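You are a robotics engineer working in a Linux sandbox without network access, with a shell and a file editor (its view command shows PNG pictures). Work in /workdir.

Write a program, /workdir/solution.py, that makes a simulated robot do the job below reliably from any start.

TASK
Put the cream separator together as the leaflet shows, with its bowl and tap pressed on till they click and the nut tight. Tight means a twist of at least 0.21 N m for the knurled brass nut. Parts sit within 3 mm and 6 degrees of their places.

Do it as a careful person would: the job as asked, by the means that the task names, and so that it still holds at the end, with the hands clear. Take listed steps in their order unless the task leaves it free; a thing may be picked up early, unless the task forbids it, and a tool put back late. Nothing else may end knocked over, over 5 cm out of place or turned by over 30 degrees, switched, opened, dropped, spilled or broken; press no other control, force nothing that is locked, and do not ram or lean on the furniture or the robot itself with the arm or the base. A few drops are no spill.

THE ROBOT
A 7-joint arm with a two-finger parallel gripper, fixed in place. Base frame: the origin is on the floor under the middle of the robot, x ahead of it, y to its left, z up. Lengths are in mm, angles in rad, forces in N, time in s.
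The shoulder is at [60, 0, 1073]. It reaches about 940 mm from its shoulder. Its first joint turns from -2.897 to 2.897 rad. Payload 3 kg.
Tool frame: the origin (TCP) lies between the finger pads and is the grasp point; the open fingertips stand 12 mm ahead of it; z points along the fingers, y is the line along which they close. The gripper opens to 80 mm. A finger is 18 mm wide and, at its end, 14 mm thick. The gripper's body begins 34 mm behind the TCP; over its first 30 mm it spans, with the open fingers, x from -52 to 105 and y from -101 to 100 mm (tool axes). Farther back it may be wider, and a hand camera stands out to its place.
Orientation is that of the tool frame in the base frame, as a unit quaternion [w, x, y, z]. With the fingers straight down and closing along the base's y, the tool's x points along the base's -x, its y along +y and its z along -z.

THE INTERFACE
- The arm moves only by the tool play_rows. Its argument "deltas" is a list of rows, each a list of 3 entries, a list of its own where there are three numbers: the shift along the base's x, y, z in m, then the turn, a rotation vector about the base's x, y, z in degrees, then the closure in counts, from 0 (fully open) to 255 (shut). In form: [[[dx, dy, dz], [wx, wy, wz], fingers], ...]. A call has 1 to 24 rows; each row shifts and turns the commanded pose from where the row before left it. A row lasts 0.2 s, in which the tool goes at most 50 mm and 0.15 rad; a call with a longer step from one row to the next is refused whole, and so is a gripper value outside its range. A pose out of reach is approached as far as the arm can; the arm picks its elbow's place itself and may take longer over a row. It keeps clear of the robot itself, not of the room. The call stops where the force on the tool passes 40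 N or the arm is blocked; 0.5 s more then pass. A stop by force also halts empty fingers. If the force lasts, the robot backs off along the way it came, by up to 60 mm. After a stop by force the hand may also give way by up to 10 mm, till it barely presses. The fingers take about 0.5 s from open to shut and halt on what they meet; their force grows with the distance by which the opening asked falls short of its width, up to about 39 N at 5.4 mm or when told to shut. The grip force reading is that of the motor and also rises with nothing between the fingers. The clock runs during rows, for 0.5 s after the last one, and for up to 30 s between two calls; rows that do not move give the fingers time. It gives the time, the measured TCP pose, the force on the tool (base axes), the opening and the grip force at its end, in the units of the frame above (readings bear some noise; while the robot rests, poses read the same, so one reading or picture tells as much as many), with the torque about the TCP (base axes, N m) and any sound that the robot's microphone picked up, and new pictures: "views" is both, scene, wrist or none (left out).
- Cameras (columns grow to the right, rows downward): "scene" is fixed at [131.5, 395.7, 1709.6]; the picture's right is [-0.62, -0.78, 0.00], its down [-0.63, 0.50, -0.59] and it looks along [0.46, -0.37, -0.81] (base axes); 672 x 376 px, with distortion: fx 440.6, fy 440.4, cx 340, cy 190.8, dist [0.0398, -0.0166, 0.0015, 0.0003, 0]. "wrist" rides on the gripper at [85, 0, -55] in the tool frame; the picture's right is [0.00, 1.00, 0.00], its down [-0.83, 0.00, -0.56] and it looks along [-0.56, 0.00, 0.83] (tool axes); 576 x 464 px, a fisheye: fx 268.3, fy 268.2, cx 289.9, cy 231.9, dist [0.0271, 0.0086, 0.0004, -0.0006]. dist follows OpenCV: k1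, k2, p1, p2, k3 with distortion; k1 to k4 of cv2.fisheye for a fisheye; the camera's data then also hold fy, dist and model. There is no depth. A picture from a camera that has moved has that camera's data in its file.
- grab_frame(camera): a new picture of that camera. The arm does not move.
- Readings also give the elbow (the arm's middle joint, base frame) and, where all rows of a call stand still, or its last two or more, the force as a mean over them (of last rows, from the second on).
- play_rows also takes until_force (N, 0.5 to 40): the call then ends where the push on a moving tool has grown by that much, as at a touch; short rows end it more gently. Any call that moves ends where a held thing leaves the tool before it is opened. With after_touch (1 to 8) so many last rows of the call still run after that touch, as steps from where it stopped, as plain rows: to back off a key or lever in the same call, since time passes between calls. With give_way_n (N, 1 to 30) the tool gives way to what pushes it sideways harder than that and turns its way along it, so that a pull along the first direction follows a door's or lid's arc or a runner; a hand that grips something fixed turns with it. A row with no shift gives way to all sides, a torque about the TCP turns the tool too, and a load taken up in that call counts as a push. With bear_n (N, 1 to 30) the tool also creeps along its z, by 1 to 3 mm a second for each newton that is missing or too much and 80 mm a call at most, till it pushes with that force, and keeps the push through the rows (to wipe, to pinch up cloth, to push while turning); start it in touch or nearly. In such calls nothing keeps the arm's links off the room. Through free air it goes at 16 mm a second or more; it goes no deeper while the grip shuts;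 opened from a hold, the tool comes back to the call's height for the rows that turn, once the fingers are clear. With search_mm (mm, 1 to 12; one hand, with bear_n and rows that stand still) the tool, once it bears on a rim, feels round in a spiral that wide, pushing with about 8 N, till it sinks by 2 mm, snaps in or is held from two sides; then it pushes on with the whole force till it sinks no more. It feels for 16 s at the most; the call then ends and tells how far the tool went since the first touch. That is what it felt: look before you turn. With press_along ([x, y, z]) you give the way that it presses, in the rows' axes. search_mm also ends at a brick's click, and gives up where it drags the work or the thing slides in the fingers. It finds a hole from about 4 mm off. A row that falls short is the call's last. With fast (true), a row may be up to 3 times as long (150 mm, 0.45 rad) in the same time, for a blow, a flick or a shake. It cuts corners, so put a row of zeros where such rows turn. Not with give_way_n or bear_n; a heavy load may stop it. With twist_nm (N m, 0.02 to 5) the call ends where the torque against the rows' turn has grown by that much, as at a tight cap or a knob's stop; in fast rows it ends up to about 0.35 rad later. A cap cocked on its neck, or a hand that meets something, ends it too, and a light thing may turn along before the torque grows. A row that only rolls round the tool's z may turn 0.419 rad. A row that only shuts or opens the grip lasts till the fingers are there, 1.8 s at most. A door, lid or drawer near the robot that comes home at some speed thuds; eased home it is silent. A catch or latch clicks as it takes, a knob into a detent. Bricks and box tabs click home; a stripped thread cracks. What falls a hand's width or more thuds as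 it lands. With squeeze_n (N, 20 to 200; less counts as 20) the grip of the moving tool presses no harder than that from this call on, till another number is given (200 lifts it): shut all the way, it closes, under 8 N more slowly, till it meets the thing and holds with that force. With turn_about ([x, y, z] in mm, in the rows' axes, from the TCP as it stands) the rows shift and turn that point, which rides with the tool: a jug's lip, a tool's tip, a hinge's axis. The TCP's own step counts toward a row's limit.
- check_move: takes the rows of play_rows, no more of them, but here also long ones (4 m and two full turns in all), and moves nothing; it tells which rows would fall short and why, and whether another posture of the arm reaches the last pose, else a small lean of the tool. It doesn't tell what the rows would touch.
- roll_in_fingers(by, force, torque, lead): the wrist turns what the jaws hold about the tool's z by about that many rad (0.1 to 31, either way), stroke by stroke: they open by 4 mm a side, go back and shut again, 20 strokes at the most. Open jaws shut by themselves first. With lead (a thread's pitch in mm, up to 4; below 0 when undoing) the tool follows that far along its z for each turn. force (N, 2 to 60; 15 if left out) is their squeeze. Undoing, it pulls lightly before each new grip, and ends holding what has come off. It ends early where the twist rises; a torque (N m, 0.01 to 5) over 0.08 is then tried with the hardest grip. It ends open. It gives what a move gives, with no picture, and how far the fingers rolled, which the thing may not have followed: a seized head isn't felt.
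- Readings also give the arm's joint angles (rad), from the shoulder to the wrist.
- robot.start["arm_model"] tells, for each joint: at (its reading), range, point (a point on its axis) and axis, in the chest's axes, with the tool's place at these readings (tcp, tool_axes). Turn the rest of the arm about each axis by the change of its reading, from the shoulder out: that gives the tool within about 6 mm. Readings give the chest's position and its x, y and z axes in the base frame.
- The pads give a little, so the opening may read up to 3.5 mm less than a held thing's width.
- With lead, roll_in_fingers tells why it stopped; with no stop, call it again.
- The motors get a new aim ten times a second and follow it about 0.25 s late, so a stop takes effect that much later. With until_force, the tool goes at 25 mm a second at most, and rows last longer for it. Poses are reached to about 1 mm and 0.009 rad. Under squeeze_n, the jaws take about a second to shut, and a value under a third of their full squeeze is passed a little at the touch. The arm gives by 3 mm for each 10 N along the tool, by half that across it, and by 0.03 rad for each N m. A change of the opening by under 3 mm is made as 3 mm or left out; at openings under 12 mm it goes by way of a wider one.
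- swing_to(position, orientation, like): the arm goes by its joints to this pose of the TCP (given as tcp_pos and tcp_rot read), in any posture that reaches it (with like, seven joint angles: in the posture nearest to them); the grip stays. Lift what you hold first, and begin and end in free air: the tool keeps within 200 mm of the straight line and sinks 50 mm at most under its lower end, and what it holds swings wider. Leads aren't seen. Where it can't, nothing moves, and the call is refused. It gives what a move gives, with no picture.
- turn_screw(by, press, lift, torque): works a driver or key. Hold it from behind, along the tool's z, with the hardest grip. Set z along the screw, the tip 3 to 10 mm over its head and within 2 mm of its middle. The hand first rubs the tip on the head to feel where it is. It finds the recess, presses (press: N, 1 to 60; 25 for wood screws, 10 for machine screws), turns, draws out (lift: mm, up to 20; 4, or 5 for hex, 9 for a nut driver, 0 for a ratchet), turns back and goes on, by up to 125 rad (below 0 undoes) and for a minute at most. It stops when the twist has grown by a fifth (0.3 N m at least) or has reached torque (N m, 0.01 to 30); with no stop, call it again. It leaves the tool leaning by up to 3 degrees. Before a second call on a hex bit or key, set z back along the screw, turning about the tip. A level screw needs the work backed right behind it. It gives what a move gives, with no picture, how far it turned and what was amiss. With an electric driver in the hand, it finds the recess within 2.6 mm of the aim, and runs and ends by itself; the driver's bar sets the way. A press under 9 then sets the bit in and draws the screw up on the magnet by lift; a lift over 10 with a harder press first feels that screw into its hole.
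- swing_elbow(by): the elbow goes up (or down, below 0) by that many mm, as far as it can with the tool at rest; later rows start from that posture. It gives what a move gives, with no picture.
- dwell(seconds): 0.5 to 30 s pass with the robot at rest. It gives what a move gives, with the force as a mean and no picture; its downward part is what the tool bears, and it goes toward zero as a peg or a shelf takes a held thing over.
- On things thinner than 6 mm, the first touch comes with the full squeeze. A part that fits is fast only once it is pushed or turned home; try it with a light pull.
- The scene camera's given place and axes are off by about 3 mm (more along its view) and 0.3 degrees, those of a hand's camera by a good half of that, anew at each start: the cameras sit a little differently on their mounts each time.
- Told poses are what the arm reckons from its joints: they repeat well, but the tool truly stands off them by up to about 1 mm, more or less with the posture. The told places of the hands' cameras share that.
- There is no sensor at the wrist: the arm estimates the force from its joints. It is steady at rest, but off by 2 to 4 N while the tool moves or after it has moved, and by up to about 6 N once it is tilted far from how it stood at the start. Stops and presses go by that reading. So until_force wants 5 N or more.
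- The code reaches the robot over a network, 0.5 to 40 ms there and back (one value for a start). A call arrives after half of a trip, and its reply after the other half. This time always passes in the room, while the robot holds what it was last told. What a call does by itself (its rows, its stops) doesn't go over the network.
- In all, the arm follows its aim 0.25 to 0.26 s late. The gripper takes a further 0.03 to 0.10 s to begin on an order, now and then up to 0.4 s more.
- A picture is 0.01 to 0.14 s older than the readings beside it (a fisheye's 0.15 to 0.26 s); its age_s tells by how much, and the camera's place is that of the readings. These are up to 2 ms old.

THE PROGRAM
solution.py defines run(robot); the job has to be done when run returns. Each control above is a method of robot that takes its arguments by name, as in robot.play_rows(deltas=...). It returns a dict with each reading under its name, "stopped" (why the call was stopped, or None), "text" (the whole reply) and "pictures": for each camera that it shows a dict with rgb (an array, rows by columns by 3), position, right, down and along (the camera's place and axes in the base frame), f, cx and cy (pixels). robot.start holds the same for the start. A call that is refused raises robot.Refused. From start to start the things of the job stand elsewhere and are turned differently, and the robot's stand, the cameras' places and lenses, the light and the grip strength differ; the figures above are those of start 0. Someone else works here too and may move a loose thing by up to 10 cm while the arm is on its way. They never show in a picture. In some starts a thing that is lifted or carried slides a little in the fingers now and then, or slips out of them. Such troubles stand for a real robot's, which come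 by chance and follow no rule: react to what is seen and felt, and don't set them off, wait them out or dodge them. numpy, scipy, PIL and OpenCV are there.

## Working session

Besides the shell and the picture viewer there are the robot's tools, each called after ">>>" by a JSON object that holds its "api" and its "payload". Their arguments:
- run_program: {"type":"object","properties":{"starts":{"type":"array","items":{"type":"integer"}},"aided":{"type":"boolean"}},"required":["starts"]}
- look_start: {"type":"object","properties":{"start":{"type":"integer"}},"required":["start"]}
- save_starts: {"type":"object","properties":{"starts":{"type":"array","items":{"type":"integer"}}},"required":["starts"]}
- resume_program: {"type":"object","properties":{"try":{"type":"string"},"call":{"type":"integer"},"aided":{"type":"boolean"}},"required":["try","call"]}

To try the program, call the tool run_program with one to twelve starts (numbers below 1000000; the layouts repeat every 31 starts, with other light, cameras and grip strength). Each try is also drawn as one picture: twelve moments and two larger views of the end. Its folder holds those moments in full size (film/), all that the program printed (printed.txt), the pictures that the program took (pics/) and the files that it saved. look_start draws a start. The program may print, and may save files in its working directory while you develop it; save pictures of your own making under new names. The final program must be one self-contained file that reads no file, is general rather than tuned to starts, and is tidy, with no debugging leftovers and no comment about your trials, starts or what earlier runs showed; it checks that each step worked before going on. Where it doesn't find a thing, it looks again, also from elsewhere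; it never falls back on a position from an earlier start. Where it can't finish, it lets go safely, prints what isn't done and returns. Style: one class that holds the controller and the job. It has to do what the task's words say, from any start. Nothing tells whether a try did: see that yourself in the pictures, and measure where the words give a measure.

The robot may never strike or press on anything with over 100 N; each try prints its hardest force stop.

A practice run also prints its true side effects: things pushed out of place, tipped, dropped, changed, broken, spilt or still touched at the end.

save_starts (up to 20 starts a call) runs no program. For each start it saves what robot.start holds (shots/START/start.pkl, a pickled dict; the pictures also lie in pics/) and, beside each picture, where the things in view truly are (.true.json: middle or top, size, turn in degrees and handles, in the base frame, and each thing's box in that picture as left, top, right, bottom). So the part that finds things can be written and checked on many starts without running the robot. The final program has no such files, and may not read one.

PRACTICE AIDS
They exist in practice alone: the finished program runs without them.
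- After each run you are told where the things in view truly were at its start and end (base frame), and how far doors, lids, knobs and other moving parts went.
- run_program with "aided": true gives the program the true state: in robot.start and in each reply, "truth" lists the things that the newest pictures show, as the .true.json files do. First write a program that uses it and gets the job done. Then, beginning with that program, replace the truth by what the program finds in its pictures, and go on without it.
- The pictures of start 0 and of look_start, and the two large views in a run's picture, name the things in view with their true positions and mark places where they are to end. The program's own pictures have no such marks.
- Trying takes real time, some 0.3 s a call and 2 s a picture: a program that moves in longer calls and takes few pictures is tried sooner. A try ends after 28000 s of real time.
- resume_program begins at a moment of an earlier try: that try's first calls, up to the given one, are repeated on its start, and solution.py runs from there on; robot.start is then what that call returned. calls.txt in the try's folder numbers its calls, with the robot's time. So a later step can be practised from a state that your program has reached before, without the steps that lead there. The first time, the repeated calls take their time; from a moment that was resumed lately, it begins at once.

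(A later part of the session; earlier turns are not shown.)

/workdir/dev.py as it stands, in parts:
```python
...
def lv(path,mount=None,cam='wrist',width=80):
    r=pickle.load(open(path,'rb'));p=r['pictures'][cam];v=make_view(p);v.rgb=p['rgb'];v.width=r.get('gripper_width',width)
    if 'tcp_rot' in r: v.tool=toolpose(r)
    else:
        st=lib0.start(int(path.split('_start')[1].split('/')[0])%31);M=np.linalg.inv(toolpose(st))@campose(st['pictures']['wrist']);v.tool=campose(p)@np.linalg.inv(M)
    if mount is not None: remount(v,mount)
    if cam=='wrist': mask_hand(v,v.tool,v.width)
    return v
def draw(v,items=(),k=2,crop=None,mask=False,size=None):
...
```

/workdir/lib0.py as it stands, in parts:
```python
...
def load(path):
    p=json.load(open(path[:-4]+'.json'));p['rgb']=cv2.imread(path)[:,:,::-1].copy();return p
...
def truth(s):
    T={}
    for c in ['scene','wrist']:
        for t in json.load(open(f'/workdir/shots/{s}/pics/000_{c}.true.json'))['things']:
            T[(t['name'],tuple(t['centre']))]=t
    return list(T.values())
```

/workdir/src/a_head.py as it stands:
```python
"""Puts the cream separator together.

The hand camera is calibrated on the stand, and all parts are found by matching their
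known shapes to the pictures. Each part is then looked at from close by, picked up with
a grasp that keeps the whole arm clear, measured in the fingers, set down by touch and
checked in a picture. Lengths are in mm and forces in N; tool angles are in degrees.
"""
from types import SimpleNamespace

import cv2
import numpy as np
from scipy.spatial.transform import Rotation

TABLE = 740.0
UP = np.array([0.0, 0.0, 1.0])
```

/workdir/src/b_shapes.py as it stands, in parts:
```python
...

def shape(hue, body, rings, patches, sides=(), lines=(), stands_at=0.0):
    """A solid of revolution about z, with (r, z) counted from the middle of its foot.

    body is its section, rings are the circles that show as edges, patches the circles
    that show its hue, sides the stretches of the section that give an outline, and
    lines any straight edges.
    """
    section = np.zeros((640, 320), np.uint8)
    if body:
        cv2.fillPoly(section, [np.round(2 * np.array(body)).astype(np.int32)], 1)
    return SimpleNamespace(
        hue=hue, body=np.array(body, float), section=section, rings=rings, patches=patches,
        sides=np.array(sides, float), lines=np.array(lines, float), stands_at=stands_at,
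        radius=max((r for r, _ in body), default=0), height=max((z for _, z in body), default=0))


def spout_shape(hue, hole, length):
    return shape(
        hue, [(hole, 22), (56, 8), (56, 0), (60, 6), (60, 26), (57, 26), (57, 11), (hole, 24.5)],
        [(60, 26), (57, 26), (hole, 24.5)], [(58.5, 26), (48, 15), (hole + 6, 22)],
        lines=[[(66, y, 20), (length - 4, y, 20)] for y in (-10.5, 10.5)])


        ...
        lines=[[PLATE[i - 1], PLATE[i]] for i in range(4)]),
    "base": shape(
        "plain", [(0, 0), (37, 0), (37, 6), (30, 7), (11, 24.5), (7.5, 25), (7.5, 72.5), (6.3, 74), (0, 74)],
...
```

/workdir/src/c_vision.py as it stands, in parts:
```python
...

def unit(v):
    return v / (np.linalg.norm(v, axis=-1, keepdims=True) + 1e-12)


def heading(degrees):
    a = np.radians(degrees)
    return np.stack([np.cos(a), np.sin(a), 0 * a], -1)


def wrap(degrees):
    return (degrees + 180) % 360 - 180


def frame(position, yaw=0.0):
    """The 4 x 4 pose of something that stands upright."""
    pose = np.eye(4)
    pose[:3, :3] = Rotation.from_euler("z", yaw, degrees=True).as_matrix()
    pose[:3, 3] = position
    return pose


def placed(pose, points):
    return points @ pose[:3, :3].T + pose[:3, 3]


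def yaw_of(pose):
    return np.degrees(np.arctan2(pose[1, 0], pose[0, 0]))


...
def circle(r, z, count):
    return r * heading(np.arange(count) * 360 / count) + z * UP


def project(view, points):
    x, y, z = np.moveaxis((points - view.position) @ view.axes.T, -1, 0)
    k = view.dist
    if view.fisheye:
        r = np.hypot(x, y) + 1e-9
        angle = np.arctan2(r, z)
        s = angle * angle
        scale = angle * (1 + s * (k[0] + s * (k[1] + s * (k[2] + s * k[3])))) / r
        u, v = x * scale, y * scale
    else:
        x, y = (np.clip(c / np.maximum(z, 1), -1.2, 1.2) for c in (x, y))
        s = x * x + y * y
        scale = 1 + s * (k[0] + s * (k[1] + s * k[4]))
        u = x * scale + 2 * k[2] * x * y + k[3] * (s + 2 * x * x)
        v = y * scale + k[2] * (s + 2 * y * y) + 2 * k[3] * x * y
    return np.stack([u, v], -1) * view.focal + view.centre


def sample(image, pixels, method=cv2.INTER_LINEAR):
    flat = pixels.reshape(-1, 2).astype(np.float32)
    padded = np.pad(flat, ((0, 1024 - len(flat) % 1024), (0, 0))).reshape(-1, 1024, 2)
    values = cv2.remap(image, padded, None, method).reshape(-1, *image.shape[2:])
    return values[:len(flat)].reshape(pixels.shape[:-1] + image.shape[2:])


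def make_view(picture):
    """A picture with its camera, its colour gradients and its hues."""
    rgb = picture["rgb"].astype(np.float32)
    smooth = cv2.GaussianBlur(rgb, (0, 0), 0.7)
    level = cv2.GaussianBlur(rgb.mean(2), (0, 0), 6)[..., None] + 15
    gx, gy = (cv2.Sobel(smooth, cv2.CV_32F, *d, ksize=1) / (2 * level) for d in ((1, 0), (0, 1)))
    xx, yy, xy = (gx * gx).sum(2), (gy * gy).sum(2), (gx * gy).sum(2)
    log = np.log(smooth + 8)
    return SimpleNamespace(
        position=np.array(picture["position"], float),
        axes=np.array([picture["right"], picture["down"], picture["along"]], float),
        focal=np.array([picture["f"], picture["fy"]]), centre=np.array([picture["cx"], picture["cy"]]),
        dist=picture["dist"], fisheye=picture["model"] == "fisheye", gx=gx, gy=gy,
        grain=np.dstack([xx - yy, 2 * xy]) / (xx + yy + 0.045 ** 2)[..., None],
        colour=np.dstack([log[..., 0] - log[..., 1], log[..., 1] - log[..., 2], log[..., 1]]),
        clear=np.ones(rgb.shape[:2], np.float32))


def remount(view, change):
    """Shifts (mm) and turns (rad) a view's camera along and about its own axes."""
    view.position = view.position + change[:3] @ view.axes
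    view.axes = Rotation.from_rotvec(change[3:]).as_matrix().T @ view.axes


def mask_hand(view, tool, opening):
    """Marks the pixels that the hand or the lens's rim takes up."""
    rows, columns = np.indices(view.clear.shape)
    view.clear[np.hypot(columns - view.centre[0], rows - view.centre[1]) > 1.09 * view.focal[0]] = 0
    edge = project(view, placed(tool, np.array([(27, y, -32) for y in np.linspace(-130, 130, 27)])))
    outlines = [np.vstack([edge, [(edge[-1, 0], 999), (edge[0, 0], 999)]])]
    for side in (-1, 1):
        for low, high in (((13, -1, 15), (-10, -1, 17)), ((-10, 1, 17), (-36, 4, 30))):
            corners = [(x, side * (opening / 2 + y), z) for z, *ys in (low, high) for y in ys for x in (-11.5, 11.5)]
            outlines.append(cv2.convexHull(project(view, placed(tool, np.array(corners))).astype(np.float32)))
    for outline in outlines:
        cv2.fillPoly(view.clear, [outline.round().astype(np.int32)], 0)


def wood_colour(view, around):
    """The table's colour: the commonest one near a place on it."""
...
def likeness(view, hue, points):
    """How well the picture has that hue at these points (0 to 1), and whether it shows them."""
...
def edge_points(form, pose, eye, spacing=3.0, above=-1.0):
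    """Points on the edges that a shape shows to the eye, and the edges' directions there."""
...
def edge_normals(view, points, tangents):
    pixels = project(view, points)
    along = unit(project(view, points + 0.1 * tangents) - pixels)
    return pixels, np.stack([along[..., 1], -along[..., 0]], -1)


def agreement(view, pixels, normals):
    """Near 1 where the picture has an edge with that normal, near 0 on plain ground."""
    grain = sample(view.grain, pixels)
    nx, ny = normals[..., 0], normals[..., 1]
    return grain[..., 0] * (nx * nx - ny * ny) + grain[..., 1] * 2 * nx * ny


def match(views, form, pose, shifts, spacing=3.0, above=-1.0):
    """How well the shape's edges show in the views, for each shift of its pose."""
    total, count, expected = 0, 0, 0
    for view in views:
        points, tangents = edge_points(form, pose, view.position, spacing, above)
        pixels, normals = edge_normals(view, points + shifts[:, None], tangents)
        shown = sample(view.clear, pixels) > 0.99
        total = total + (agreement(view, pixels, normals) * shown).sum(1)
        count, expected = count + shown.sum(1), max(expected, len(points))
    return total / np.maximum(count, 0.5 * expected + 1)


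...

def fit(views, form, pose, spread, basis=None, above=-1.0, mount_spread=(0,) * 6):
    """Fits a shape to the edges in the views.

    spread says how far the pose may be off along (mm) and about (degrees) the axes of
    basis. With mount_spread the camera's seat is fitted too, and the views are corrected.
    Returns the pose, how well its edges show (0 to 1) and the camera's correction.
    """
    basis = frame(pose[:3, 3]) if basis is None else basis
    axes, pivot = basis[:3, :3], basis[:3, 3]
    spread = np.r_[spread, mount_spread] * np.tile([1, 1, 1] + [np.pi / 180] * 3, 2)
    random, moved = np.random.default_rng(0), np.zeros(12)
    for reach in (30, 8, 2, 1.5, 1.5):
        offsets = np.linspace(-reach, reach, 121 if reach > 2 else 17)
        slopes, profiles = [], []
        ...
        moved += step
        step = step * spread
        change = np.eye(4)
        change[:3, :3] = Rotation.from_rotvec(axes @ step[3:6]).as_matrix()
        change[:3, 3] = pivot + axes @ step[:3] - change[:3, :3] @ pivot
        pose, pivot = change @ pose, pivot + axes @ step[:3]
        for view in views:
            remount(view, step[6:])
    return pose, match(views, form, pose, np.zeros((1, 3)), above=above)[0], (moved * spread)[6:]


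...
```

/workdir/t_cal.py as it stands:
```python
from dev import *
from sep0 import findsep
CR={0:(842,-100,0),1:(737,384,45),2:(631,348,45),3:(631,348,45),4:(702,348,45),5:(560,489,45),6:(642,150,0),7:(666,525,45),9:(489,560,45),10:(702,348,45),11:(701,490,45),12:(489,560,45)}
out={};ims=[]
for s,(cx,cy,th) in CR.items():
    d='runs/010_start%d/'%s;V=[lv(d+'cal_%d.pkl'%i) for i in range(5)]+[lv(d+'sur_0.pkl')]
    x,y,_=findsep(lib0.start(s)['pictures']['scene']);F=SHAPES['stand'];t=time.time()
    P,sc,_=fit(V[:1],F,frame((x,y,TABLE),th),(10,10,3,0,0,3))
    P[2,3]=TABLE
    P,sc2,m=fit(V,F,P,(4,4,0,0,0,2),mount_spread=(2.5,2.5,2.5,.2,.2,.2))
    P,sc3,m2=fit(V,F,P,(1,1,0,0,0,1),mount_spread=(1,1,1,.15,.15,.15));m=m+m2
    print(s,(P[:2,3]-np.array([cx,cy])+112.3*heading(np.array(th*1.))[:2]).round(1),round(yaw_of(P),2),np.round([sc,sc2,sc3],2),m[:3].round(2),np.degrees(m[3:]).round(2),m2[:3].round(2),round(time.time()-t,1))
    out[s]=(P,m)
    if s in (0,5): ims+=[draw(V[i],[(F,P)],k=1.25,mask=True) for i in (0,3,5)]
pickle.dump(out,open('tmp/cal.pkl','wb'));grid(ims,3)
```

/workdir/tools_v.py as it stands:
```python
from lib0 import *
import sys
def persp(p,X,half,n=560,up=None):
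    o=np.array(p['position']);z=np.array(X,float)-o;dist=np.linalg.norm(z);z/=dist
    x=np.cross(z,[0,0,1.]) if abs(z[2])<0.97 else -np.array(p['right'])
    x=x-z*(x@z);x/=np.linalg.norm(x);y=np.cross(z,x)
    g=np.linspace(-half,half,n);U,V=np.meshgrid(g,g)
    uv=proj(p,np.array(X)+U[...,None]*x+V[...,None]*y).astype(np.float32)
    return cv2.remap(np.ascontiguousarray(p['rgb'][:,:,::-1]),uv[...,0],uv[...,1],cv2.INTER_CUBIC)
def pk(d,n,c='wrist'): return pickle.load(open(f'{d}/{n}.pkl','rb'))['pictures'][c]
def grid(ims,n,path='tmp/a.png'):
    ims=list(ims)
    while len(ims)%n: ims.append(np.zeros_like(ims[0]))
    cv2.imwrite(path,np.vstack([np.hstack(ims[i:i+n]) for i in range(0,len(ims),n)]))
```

View /workdir/tmp/a.png

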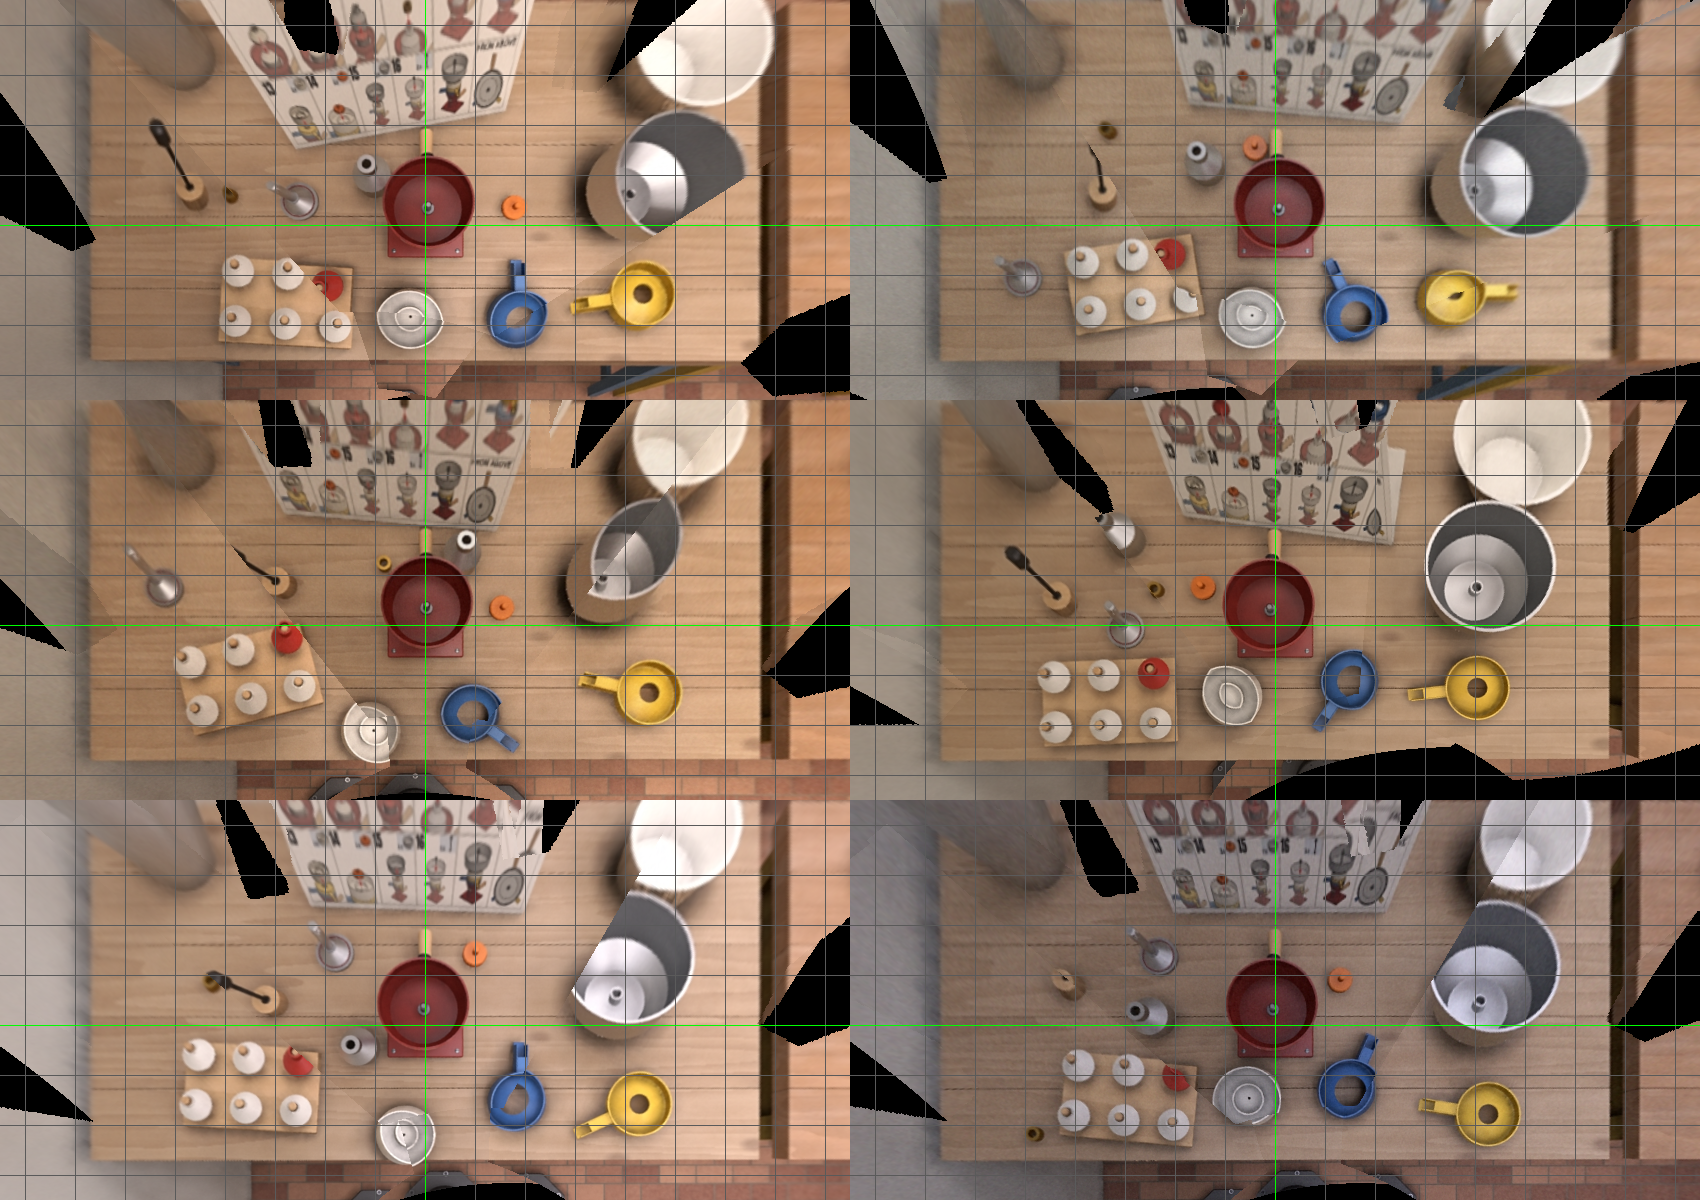

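```bash
cd /workdir; cat > t_top2.py <<'E'
from dev import *
C=pickle.load(open('tmp/cal.pkl','rb'));ims=[]
def plane(s,n,o,a,b,ra,rb,k,step):
    P,m=C[s];v=lv('runs/010_start%d/%s.pkl'%(s,n),m)
    A,B=np.meshgrid(np.arange(ra[0],ra[1],1/k),np.arange(rb[1],rb[0],-1/k));X=placed(P,np.array(o)+A[...,None]*a+B[...,None]*b)
    im=sample(v.rgb[:,:,::-1].copy(),project(v,X),cv2.INTER_CUBIC);im=(255*(im/255.)**.7).astype(np.uint8)
    for t in range(-1000,1000,step):
        cv2.line(im,(int((t-ra[0])*k),0),(int((t-ra[0])*k),2000),(0,255,0) if t==0 else (90,90,90),1);cv2.line(im,(0,int((rb[1]-t)*k)),(2000,int((rb[1]-t)*k)),(0,255,0) if t==0 else (90,90,90),1)
    return cv2.resize(im,(560,420))
for s,n in ((9,'sur_1'),(9,'sur_2'),(6,'sur_2')): ims.append(plane(s,n,(0,0,0),[1,0,0],[0,0,1],(-20,200),(-15,150),3,20))
for s,n in ((9,'cal_0'),(9,'cal_4'),(9,'sur_0')): ims.append(plane(s,n,(0,0,6 if n!='cal_4' else 37),[1,0,0],[0,1,0],(-100,200),(-112,112),2,20))
for s,n in ((9,'sur_1'),(9,'cal_0'),(9,'cal_3')): ims.append(plane(s,n,(330,480,0),[0.8,-.6,0],[0,0,1],(-200,200),(-30,270),2,50))
grid(ims,3)
E
python t_top2.py
```

```text
(no output)
```

View /workdir/tmp/a.png

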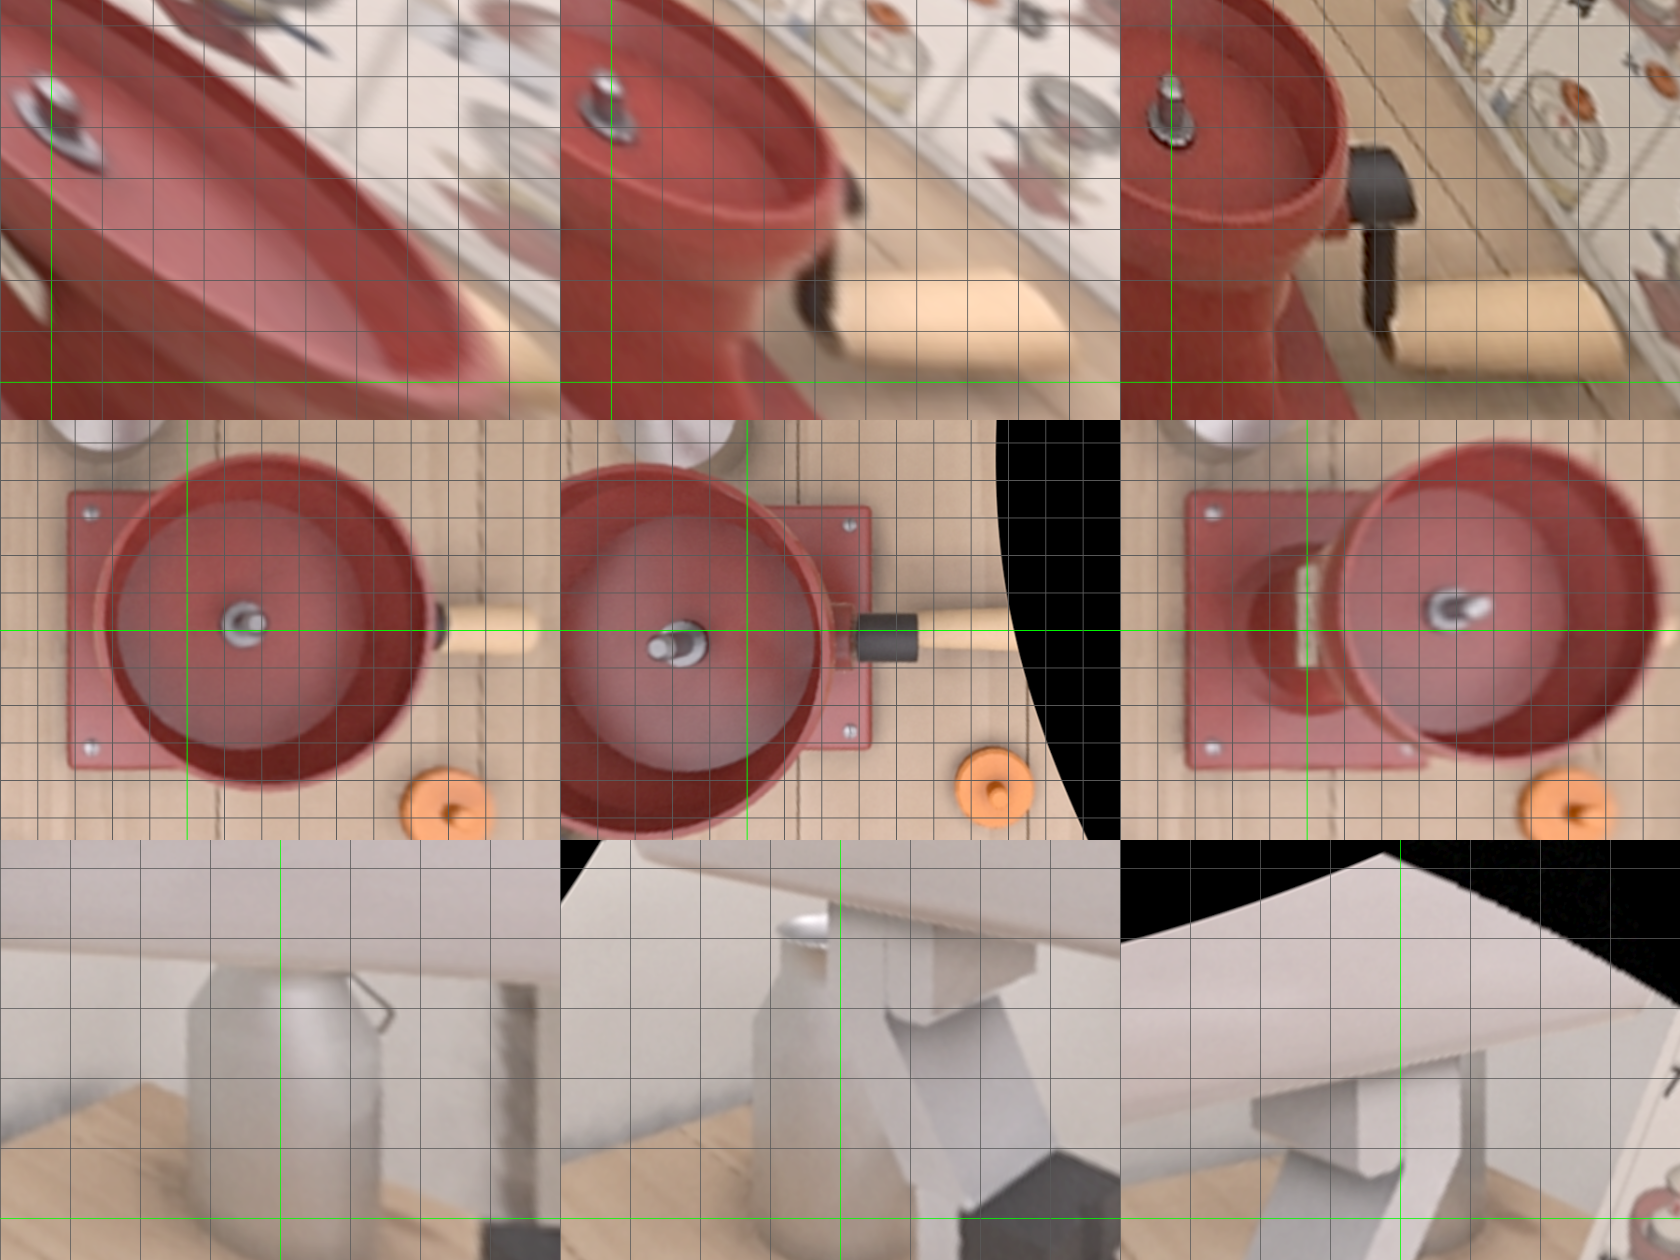

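```bash
cd /workdir; python - <<'E'
s=open('src/b_shapes.py').read()
a=s.index('def shape(');b=s.index('    "base": shape(')
s=s[:a]+'''def shape(hue, body, rings, patches, sides=(), lines=(), spots=(), stands_at=0.0):
    """A solid of revolution about z, with (r, z) counted from the middle of its foot.

    body is its section, rings are the circles that show as edges, patches the circles
    that show its hue and sides the stretches of the section that give an outline.
    lines and spots are the straight edges and coloured points of what isn't round.
    """
    section = np.zeros((640, 320), np.uint8)
    if body:
        cv2.fillPoly(section, [np.round(2 * np.array(body)).astype(np.int32)], 1)
    return SimpleNamespace(
        hue=hue, body=body, section=section, rings=rings, sides=sides, lines=np.array(lines, float),
        spots=np.vstack([circle(r, z, 6) for r, z in patches] + list(spots)), stands_at=stands_at,
        radius=max((r for r, _ in body), default=0), height=max((z for _, z in body), default=0))


def outline(*corners):
    return [(corners[i - 1], corners[i]) for i in range(len(corners))]


def spout_shape(hue, hole, length):
    return shape(
        hue, [(hole, 22), (56, 8), (56, 0), (60, 6), (60, 26), (57, 26), (57, 11), (hole, 24.5)],
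        [(60, 26), (57, 26), (hole, 24.5)], [(48, 15), (hole + 6, 22)],
        lines=[[(66, y, 20), (length - 4, y, 20)] for y in (-10.5, 10.5)],
        spots=[(x, y, 15) for x in (80, 95, 110) for y in (-7, 7)])


SHAPES = {
    "leaflet": shape(
        "plain", [], [], [], lines=outline((0, -207, 2), (0, 207, 2), (138, 207, 270), (138, -207, 270)),
        spots=[(138 * t, y, 270 * t) for t in (0.03, 0.3, 0.6, 0.97) for y in np.linspace(-200, 200, 7)]),
    "can": shape(
        "plain", [(0, 0), (62, 0), (62, 150), (40, 185), (45, 215), (0, 215)], [(62, 0), (45, 215)],
        [(45, 170), (20, 215)], sides=[[(62, 10), (62, 140)], [(60, 153), (42, 182)]]),
    "stand": shape(
        "red", [(0, 0), (44, 0), (32, 60), (50, 96), (60, 127), (57, 127), (49.5, 99.5), (0, 99.5)],
        [(60, 127), (57, 127), (49.5, 99.5)], [(58.5, 127), (35, 99.5), (38, 70), (55, 6)],
        lines=outline((65, 75, 4), (-65, 75, 4), (-65, -75, 4), (65, -75, 4))
        + [[(100, y, 23), (165, y, 23)] for y in (-11, 11)]),
'''+s[b:]
open('src/b_shapes.py','w').write(s)
s=open('src/c_vision.py').read()
a=s.index('def unit(');b=s.index('def project(')
open('src/a_head.py','a').write('# ---------------------------------------------------------------- geometry\n\n'+s[a:b])
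s=s[:a]+s[b:]
a=s.index('def match(');b=s.index('def fit(')
s=s[:a]+'''def edge_match(view, form, pose, shifts, spacing, above):
    points, tangents = edge_points(form, pose, view.position, spacing, above)
    pixels, normals = edge_normals(view, points + shifts[:, None], tangents)
    shown = sample(view.clear, pixels) > 0.99
    return (agreement(view, pixels, normals) * shown).sum(1) / np.maximum(shown.sum(1), 0.6 * len(points) + 1)


def hue_match(view, form, pose, shifts):
    like, shown = likeness(view, form.hue, placed(pose, form.spots) + shifts[:, None])
    return like.sum(1) / np.maximum(shown.sum(1), 0.6 * len(form.spots))


def rating(views, form, pose, shifts=np.zeros((1, 3)), spacing=3.0, above=-1.0):
    """How well the best two views show the shape (0 to 1), for each shift of its pose."""
    ratings = [np.maximum(edge_match(view, form, pose, shifts, spacing, above), 0)
               * np.minimum(0.2 + hue_match(view, form, pose, shifts), 1) for view in views]
    return np.sort(ratings, 0)[-2:].mean(0)


def best_turn(views, form, position, yaws=range(0, 360, 3)):
    return max((frame(position, yaw) for yaw in yaws), key=lambda pose: rating(views, form, pose, spacing=6)[0])


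def search(views, form, tiles, count):
    """The likeliest places of a shape in 90 mm squares round these poses, as (rating, pose)."""
    coarse, fine = (np.stack(np.meshgrid(steps, steps, [0]), -1).reshape(-1, 3)
                    for steps in (np.arange(-42.0, 45, 7), np.arange(-45.0, 45, 3)))
    found = []
    for pose in tiles:
        if np.sort([hue_match(view, form, pose, coarse) for view in views], 0)[-2:].mean(0).max() > 0.3:
            ratings = rating(views, form, pose, fine, spacing=8)
            for _ in range(2):
                shift = fine[ratings.argmax()]
                found.append((ratings.max(), frame(shift) @ pose))
                ratings[np.linalg.norm(fine - shift, axis=1) < 25] = 0
    return distinct(found, 20)[:count]


def distinct(found, apart):
    """The (rating, pose) pairs, best first, without those that lie close to a better one."""
    kept = []
    for entry in sorted(found, key=lambda entry: -entry[0]):
        if all(np.linalg.norm((entry[1] - other[1])[:2, 3]) > apart for other in kept):
            kept.append(entry)
    return kept


'''+s[b:]
s=s.replace("return pose, match(views, form, pose, np.zeros((1, 3)), above=above)[0], (moved * spread)[6:]","return rating(views, form, pose, above=above)[0], pose, (moved * spread)[6:]")
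s=s.replace("Returns the pose, how well its edges show (0 to 1) and the camera's correction.","Returns the rating, the pose and the camera's correction.")
s=s.replace("> 1.09 * view.focal[0]","> 1.12 * view.focal[0]").replace("(27, y, -32)","(23, y, -33)").replace("((13, -1, 15), (-10, -1, 17)), ((-10, 1, 17), (-36, 4, 30))","((13, 0, 14), (-10, 0, 16)), ((-10, 4, 17), (-36, 6, 30))").replace("(-11.5, 11.5)","(-10.5, 10.5)")
open('src/c_vision.py','w').write(s)
s=open('dev.py').read()
s=s.replace("    if mount is not None: remount(v,mount)\n","    v.wood=np.array([.19,.2,4.9])\n    if mount is not None: remount(v,mount)\n")
open('dev.py','w').write(s)
s=open('t_cal.py').read().replace('P,sc,_=','sc,P,_=').replace('P,sc2,m=','sc2,P,m=').replace('P,sc3,m2=','sc3,P,m2=').replace("    P[2,3]=TABLE\n","    P[2,3]=TABLE\n    w=wood_colour(V[5],P[:3,3])\n    for v in V: v.wood=w\n    rr=[(rating(V,F,frame(P[:3,3],a),spacing=6)[0],a) for a in range(0,360,3)];print('   turn',max(rr),max(r for r in rr if abs(wrap(r[1]-th))>10),[wood_colour(v,P[:3,3]).round(2) for v in V[::2]])\n")
open('t_cal.py','w').write(s)
E
python t_cal.py | sed 's/np.float64//g;s/array//g;s/dtype=float32//g' | head -12
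cat > t_det.py <<'E'
from dev import *
C=pickle.load(open('tmp/cal.pkl','rb'))
NM={'white cone disc':'white disc','red top disc':'red disc','separator bowl hood':'hood','blue skim milk spout':'blue spout','yellow cream spout':'yellow spout','white float chamber':'chamber','orange float':'float','separator milk tank':'tank','separator bowl base':'base','knurled brass nut':'nut','black milk tap':'tap'}
def tru(s):
    T={}
    for t in lib0.truth(s):
        if t['name'] in NM:
            k=NM[t['name']];c=np.array(t['centre'][:2])
            if 'spout' in k: c=c-(28.5 if 'blue' in k else 35)*heading(np.array(t['yaw']-90.))[:2]
            T.setdefault(k,[]).append(c)
    return T
if __name__=='__main__':
  for s in map(int,sys.argv[1:]):
    P,m=C[s];V=[lv('runs/010_start%d/%s.pkl'%(s,n),m) for n in ('sur_0','sur_1','sur_2','cal_0','cal_4')];w=wood_colour(V[0],P[:3,3])
    for v in V: v.wood=w
    T=tru(s);t0=time.time();line=''
    for k in NM.values():
        F=SHAPES[k];tiles=[P@frame((f,l,F.stands_at)) for f in range(-225,300,90) for l in range(-585,600,90)]
        tiles=[frame(t[:3,3]) for t in tiles]
        R=[]
        for r,p in search(V,F,tiles,8 if k=='white disc' else 3):
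            if len(F.lines): p=best_turn(V,F,p[:3,3])
            R.append(fit(V,F,p,(2,2,0,0,0,3*len(F.lines)))[:2])
        R=distinct(R,20);e=[min([np.linalg.norm(p[:2,3]-c) for c in T.get(k,[np.zeros(2)])]) for r,p in R]
        good=[(r,d) for (r,p),d in zip(R,e) if d<8];bad=[r for (r,p),d in zip(R,e) if d>=8]
        line+=' %s %s%.2f/%.2f(%.1f)'%(k[:5],'' if len(good)==len(T.get(k,[])) else '!!',min([g[0] for g in good] or [0]),max(bad or [0]),max([g[1] for g in good] or [0]))
    print(s,line,round(time.time()-t0))
E
python t_det.py 0 1 2 3 4 5 & python t_det.py 6 7 9 10 11 12; wait
```

```text
   turn ((0.6560052675884551), 0) ((0.5292763134400089), 180) [([0.22, 0.21, 5.1 ], ), ([0.22, 0.22, 4.9 ], ), ([0.21, 0.19, 5.07], )]
0 [ 0.1 -0.8] -0.14 [0.62 0.74 0.74] [ 0.64 -0.86  1.73] [0.03 0.03 0.06] [0.   0.01 0.01] 3.7
   turn ((0.40904064632492926), 45) ((0.3613697418392996), 225) [([0.16, 0.15, 5.04], ), ([0.16, 0.16, 4.98], ), ([0.16, 0.16, 5.02], )]
1 [-0.7 -1. ] 44.74 [0.33 0.76 0.76] [ 0.96 -2.02  1.41] [-0.24  0.31  0.12] [-0.05 -0.04 -0.  ] 3.0
   turn ((0.5195233286224745), 45) ((0.4568824887715619), 228) [([0.19, 0.23, 4.86], ), ([0.19, 0.23, 4.87], ), ([0.19, 0.22, 4.91], )]
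2 [-0.2 -0.5] 45.01 [0.43 0.77 0.77] [-0.12 -1.25 -0.78] [-0.09  0.45 -0.18] [-0.11 -0.03 -0.  ] 3.1
   turn ((0.45316165226111527), 45) ((0.3875928614748286), 228) [([0.18, 0.22, 4.9 ], ), ([0.19, 0.23, 4.82], ), ([0.19, 0.23, 4.92], )]
3 [-0.7 -0.2] 45.19 [0.35 0.73 0.73] [0.54 1.33 1.28] [-0.01  0.09 -0.18] [-0.02  0.    0.  ] 3.7
   turn ((0.6684494731587027), 45) ((0.5901510844540521), 225) [([0.19, 0.22, 4.57], ), ([0.19, 0.23, 4.54], ), ([0.19, 0.22, 4.72], )]
4 [0.3 0.1] 44.87 [0.75 0.75 0.75] [-0.69 -1.01  0.15] [-0.03  0.08  0.18] [-0.01 -0.01 -0.  ] 3.7
   turn ((0.44679162248669857), 45) ((0.3727210595626185), 228) [([0.23, 0.25, 4.88], ), ([0.24, 0.26, 4.89], ), ([0.24, 0.25, 4.95], )]
5 [-0.6  0.7] 44.92 [0.56 0.68 0.68] [ 1.03 -1.28  1.81] [-0.11  0.14  0.15] [-0.02 -0.03  0.  ] 3.5
0  white 0.75/0.55(0.7) red d 0.85/0.26(0.3) hood 0.70/0.37(0.9) blue  0.92/0.30(1.4) yello 0.79/0.30(0.4) chamb 0.86/0.33(0.5) float 0.73/0.04(1.3) tank 0.64/0.38(2.5) base 0.58/0.31(1.4) nut 0.81/0.41(1.2) tap 0.41/0.10(0.5) 70
1  white !!0.77/0.51(1.1) red d 0.83/0.24(1.1) hood 0.71/0.35(1.7) blue  0.91/0.35(1.7) yello 0.84/0.31(4.5) chamb 0.81/0.33(0.8) float 0.67/0.09(1.8) tank 0.58/0.25(4.1) base 0.44/0.33(0.6) nut 0.74/0.28(0.7) tap 0.53/0.27(0.5) 61
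2  white 0.76/0.51(0.7) red d 0.89/0.19(0.7) hood 0.77/0.34(1.5) blue  0.91/0.23(1.4) yello 0.88/0.28(1.1) chamb 0.84/0.31(0.5) float 0.67/0.06(0.3) tank 0.72/0.32(1.4) base 0.56/0.32(1.3) nut 0.83/0.38(0.9) tap 0.43/0.24(1.7) 62
3  white !!0.75/0.54(1.8) red d 0.85/0.21(1.0) hood 0.75/0.32(1.7) blue  0.91/0.22(1.0) yello 0.88/0.35(1.6) chamb 0.85/0.31(0.7) float 0.76/0.09(0.6) tank 0.66/0.24(1.7) base 0.61/0.33(1.5) nut 0.79/0.44(3.4) tap 0.46/0.18(3.1) 53
4  white 0.66/0.58(0.7) red d 0.86/0.30(0.4) hood 0.72/0.38(0.1) blue  0.93/0.28(0.6) yello 0.86/0.40(2.5) chamb 0.88/0.33(0.9) float 0.75/0.07(0.6) tank 0.62/0.25(1.9) base 0.46/0.37(0.2) nut 0.79/0.30(0.5) tap 0.59/0.20(0.8) 42
5  white !!0.75/0.52(1.3) red d 0.80/0.24(1.0) hood 0.60/0.36(1.9) blue  0.78/0.00(5.7) yello 0.86/0.23(1.8) chamb 0.87/0.30(1.4) float 0.72/0.08(0.7) tank 0.76/0.44(2.0) base 0.43/0.34(1.4) nut 0.83/0.35(1.4) tap 0.47/0.12(0.4) 43
6  white 0.72/0.62(0.9) red d 0.83/0.20(1.0) hood 0.72/0.35(1.0) blue  0.91/0.18(1.8) yello 0.93/0.33(1.4) chamb 0.91/0.32(1.1) float 0.79/0.08(0.8) tank 0.80/0.38(1.7) base 0.56/0.38(0.4) nut 0.83/0.38(0.4) tap 0.49/0.17(0.7) 74
7  white 0.64/0.55(2.1) red d 0.81/0.27(1.2) hood 0.69/0.30(1.6) blue  0.90/0.28(1.8) yello 0.83/0.17(2.8) chamb 0.85/0.30(1.8) float 0.67/0.05(1.3) tank 0.72/0.29(2.6) base 0.48/0.36(2.6) nut 0.82/0.39(1.8) tap 0.50/0.14(2.2) 61
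9  white 0.66/0.57(1.8) red d 0.82/0.23(1.7) hood 0.71/0.36(0.6) blue  0.91/0.24(0.7) yello 0.88/0.35(2.0) chamb 0.89/0.29(1.1) float 0.76/0.04(0.3) tank 0.79/0.35(1.4) base 0.56/0.34(1.7) nut 0.73/0.34(1.8) tap 0.54/0.12(1.2) 64
10  white 0.72/0.47(1.6) red d 0.88/0.26(0.9) hood 0.46/0.33(0.9) blue  0.91/0.36(1.5) yello 0.88/0.32(0.5) chamb 0.79/0.33(0.8) float 0.74/0.05(1.2) tank 0.59/0.27(1.1) base 0.70/0.32(1.4) nut 0.74/0.39(1.2) tap 0.42/0.23(0.9) 47
11  white !!0.81/0.58(0.9) red d 0.84/0.26(0.8) hood 0.78/0.40(0.6) blue  0.93/0.28(2.7) yello 0.88/0.33(1.8) chamb 0.87/0.32(0.9) float 0.77/0.03(0.6) tank 0.66/0.27(4.9) base 0.64/0.33(0.8) nut 0.81/0.36(0.9) tap 0.52/0.18(1.3) 43
12  white 0.72/0.61(0.7) red d 0.84/0.21(0.2) hood 0.73/0.37(0.2) blue  0.89/0.21(2.1) yello 0.88/0.35(0.7) chamb 0.92/0.26(0.4) float 0.76/0.04(0.6) tank 0.79/0.37(2.1) base 0.57/0.39(0.7) nut 0.80/0.35(0.5) tap 0.61/0.05(0.1) 52
```

```bash
cd /workdir; python - <<'E'
s=open('src/c_vision.py').read()
s=s.replace("x, y, z = np.moveaxis((points - view.position) @ view.axes.T, -1, 0)\n","offsets = (points - view.position).astype(np.float32)\n    x, y, z = (view.axes.astype(np.float32) @ offsets.reshape(-1, 3).T).reshape(3, *offsets.shape[:-1])\n")
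s=s.replace("r = np.hypot(x, y) + 1e-9\n        angle","r = np.sqrt(x * x + y * y) + 1e-6\n        angle")
s=s.replace("return np.stack([u, v], -1) * view.focal + view.centre","return np.stack([u * view.fx + view.cx, v * view.fy + view.cy], -1)")
s=s.replace('''focal=np.array([picture["f"], picture["fy"]]), centre=np.array([picture["cx"], picture["cy"]]),
        dist=picture["dist"],''','''fx=float(picture["f"]), fy=float(picture["fy"]), cx=float(picture["cx"]), cy=float(picture["cy"]),
        dist=[float(k) for k in picture["dist"]],''')
s=s.replace("np.hypot(columns - view.centre[0], rows - view.centre[1]) > 1.12 * view.focal[0]","np.hypot(columns - view.cx, rows - view.cy) > 1.12 * view.fx")
s=s.replace('''    pixels, normals = edge_normals(view, points + shifts[:, None], tangents)
    shown =''','''    pixels, normals = project(view, points + shifts[:, None]), edge_normals(view, points, tangents)[1]
    shown =''')
s=s.replace("* np.minimum(0.2 + hue_match(view, form, pose, shifts), 1)","* np.minimum(0.1 + 1.5 * hue_match(view, form, pose, shifts), 1)")
a=s.index('    coarse, fine = (');b=s.index('    return distinct(found, 20)')
s=s[:a]+'''    cells, within = (np.stack(np.meshgrid(steps, steps, [0]), -1).reshape(-1, 3)
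                     for steps in (np.arange(-40.5, 45, 9), np.array([-3.0, 0, 3])))
    found = []
    for pose in tiles:
        hues = np.sort([hue_match(view, form, pose, cells) for view in views], 0)[-2:].mean(0)
        shifts = (cells[hues > 0.3][:, None] + within).reshape(-1, 3)
        if len(shifts):
            ratings = rating(views, form, pose, shifts, spacing=8)
            for _ in range(2):
                shift = shifts[ratings.argmax()]
                found.append((ratings.max(), frame(shift) @ pose))
                ratings[np.linalg.norm(shifts - shift, axis=1) < 25] = 0
'''+s[b:]
open('src/c_vision.py','w').write(s)
E
sed -i '1i import os;os.environ["OMP_NUM_THREADS"]=os.environ["OPENBLAS_NUM_THREADS"]="1"' dev.py
python -m cProfile -s tottime t_det.py 1 2>&1 | head -18 | cut -c1-330; python -c "
from t_det import *
print(tru(1)['white disc'])"
ls runs/005_start8/*.pkl runs/006_start8/*.pkl | xargs -n1 basename | tr '\n' ' '
```

```text
1  white !!0.77/0.51(1.1) red d 0.83/0.27(1.1) hood 0.71/0.38(1.7) blue  0.91/0.41(1.7) yello 0.84/0.40(4.6) chamb 0.81/0.36(0.8) float 0.70/0.00(1.6) tank 0.68/0.27(4.3) base 0.54/0.36(0.7) nut 0.74/0.28(0.9) tap 0.64/0.30(0.4) 30
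         6933512 function calls (6918799 primitive calls) in 31.038 seconds

   Ordered by: internal time

   ncalls  tottime  percall  cumtime  percall filename:lineno(function)
     6180    4.532    0.001    4.987    0.001 core:234(in_sight)
    30291    3.094    0.000    4.025    0.000 core:146(project)
    32667    2.807    0.000    2.807    0.000 {remap}
       74    1.222    0.017    1.801    0.024 core:370(best_draw)
   112143    1.039    0.000    1.039    0.000 {method 'reduce' of 'numpy.ufunc' objects}
     6180    1.025    0.000   11.409    0.002 core:242(edge_points)
     9875    0.925    0.000    5.890    0.001 core:221(likeness)
     5255    0.906    0.000   16.136    0.003 core:277(edge_match)
   203110    0.854    0.000    0.854    0.000 {method 'astype' of 'numpy.ndarray' objects}
    62341    0.773    0.000    0.869    0.000 shape_base.py:380(stack)
    32741    0.595    0.000    3.599    0.000 _arraypad_impl.py:544(pad)
    22995    0.590    0.000    1.958    0.000 numeric.py:1556(cross)
[array([274., 435.]), array([348., 381.]), array([423., 326.]), array([329., 509.]), array([403., 455.])]
base_0.pkl base_1.pkl base_2.pkl cham_0.pkl cham_1.pkl cham_2.pkl cham_3.pkl cham_4.pkl cham_5.pkl disc_0.pkl disc_1.pkl disc_2.pkl disc_3.pkl disc_4.pkl disc_5.pkl hand_0.pkl hand_1.pkl hand_2.pkl hood_0.pkl hood_1.pkl hood_2.pkl hood_3.pkl hood_4.pkl hood_5.pkl nut_0.pkl nut_1.pkl nut_2.pkl nut_3.pkl nut_4.pkl nut_5.pkl sep_0.pkl sep_1.pkl sep_10.pkl sep_11.pkl sep_2.pkl sep_3.pkl sep_4.pkl sep_5.pkl sep_6.pkl sep_7.pkl sep_8.pkl sep_9.pkl tap_0.pkl tap_1.pkl tap_2.pkl tap_3.pkl tap_4.pkl tap_5.pkl blue_0.pkl blue_1.pkl blue_2.pkl blue_3.pkl blue_4.pkl blue_5.pkl far_0.pkl far_1.pkl far_2.pkl far_3.pkl far_4.pkl far_5.pkl float_0.pkl float_1.pkl float_2.pkl float_3.pkl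 float_4.pkl float_5.pkl low_0.pkl low_1.pkl low_2.pkl low_3.pkl red_0.pkl red_1.pkl red_2.pkl red_3.pkl red_4.pkl red_5.pkl tank_0.pkl tank_1.pkl tank_2.pkl tank_3.pkl tank_4.pkl tank_5.pkl yellow_0.pkl yellow_1.pkl yellow_2.pkl yellow_3.pkl yellow_4.pkl yellow_5.pkl 
```

```bash
cd /workdir; cat > t_close.py <<'E'
from dev import *
V=[lv(f) for f in sorted(glob.glob('runs/005_start8/sep_*.pkl'))];F=SHAPES['stand'];w=wood_colour(V[0],np.array([481.,410]))
for v in V: v.wood=w
sc,P,m=fit(V,F,frame((481.7,410.1,TABLE),45),(3,3,0,0,0,2),mount_spread=(2.5,2.5,2.5,.2,.2,.2));print(P[:3,3],m[:3],np.degrees(m[3:]));np.save('tmp/m8.npy',m)
ims=[]
for k,n,xy,h in (('base','005_start8/base',(549.3,523.8),75),('tap','005_start8/tap',(210.4,731.3),110),('hood','005_start8/hood',(352.1,555.8),70),('nut','005_start8/nut',(294,642.9),40),('white disc','005_start8/disc',(157.5,433.4),65),('float','006_start8/float',(695.2,403.1),55),('tank','006_start8/tank',(751.5,167.7),200),('yellow spout','006_start8/yellow',(636.5,-7.1),170),('blue spout','006_start8/blue',(545.8,256.5),170),('chamber','005_start8/cham',(346.8,350.8),120),('red disc','006_start8/red',(222.4,498.7),65)):
    V=[lv(f,m) for f in sorted(glob.glob('runs/%s_*.pkl'%n))];F=SHAPES[k]
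    for v in V: v.wood=w
    P=frame((*xy,TABLE+F.stands_at),{'yellow spout':129,'blue spout':28}.get(k,0));r,P,_=fit(V,F,P,(2,2,1,0,0,len(F.lines)))
    o=[fit([v],F,frame((2,-2,0))@P,(4,4,.3,0,0,len(F.lines))) for v in V]
    print(k,round(r,2),(P[:3,3]-[*xy,TABLE+F.stands_at]).round(1),round(yaw_of(P),1),' '.join('%.2f:%.1f'%(a,np.linalg.norm(b[:2,3]-P[:2,3])) for a,b,_ in o))
    if k in sys.argv[1:]: ims+=[draw(v,[(F,P)],crop=(P[:3,3]+UP*F.height/2,h),size=440) for v in (V[0],V[-1])]
grid(ims,4)
E
python t_close.py base tap hood nut float "white disc" tank "yellow spout"
```

```text
[481.75049282 410.02771641 740.        ] [ 2.70054542  2.36564188 -2.37781084] [-0.11309966 -0.04766906 -0.06529249]
base 0.43 [-0.   0.1 -0.2] 0.0 0.36:0.1 0.27:0.2 0.50:0.0
tap 0.69 [-0.1 -0.1 -0.7] 0.0 0.70:0.2 0.68:0.3 0.57:2.7 0.70:0.1 0.68:0.2 0.58:3.4
hood 0.71 [-0.  -0.  -0.1] 0.0 0.69:0.1 0.63:0.2 0.72:0.1 0.63:0.2 0.19:0.0 0.66:0.1
nut 0.87 [-0.1 -0.  -0.2] 0.0 0.92:0.1 0.82:0.2 0.80:0.3 0.77:0.2 0.82:0.2 0.76:0.1
white disc 0.77 [ 0.  -0.1  0.1] 0.0 0.70:0.6 0.57:0.2 0.76:0.1 0.77:0.4 0.51:0.3 0.71:0.3
float 0.75 [0.1 0.1 0.2] 0.0 0.69:0.4 0.73:0.4 0.78:0.4 0.68:0.3 0.72:0.4 0.73:0.1
tank 0.78 [0.3 0.1 0. ] 0.0 0.75:0.3 0.78:0.9 0.79:0.4 0.73:0.4 0.80:1.2 0.79:0.3
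yellow spout 0.89 [ 0.2 -0.1 -0.2] 128.7 0.83:0.0 0.69:0.1 0.88:0.1 0.87:0.1 0.86:0.3 0.90:0.2
blue spout 0.92 [ 0.1 -1.8 -0.6] 28.0 0.92:0.3 0.92:0.2 0.91:0.2 0.92:0.2 0.93:0.1 0.92:0.3
chamber 0.9 [-0.  -0.  -0.1] 0.0 0.86:0.3 0.76:0.1 0.89:0.1 0.90:0.2 0.85:0.2 0.91:0.2
red disc 0.88 [-0.   0.  -0.4] 0.0 0.84:0.3 0.86:0.3 0.81:0.2 0.74:0.3 0.86:0.7 0.89:0.1
```

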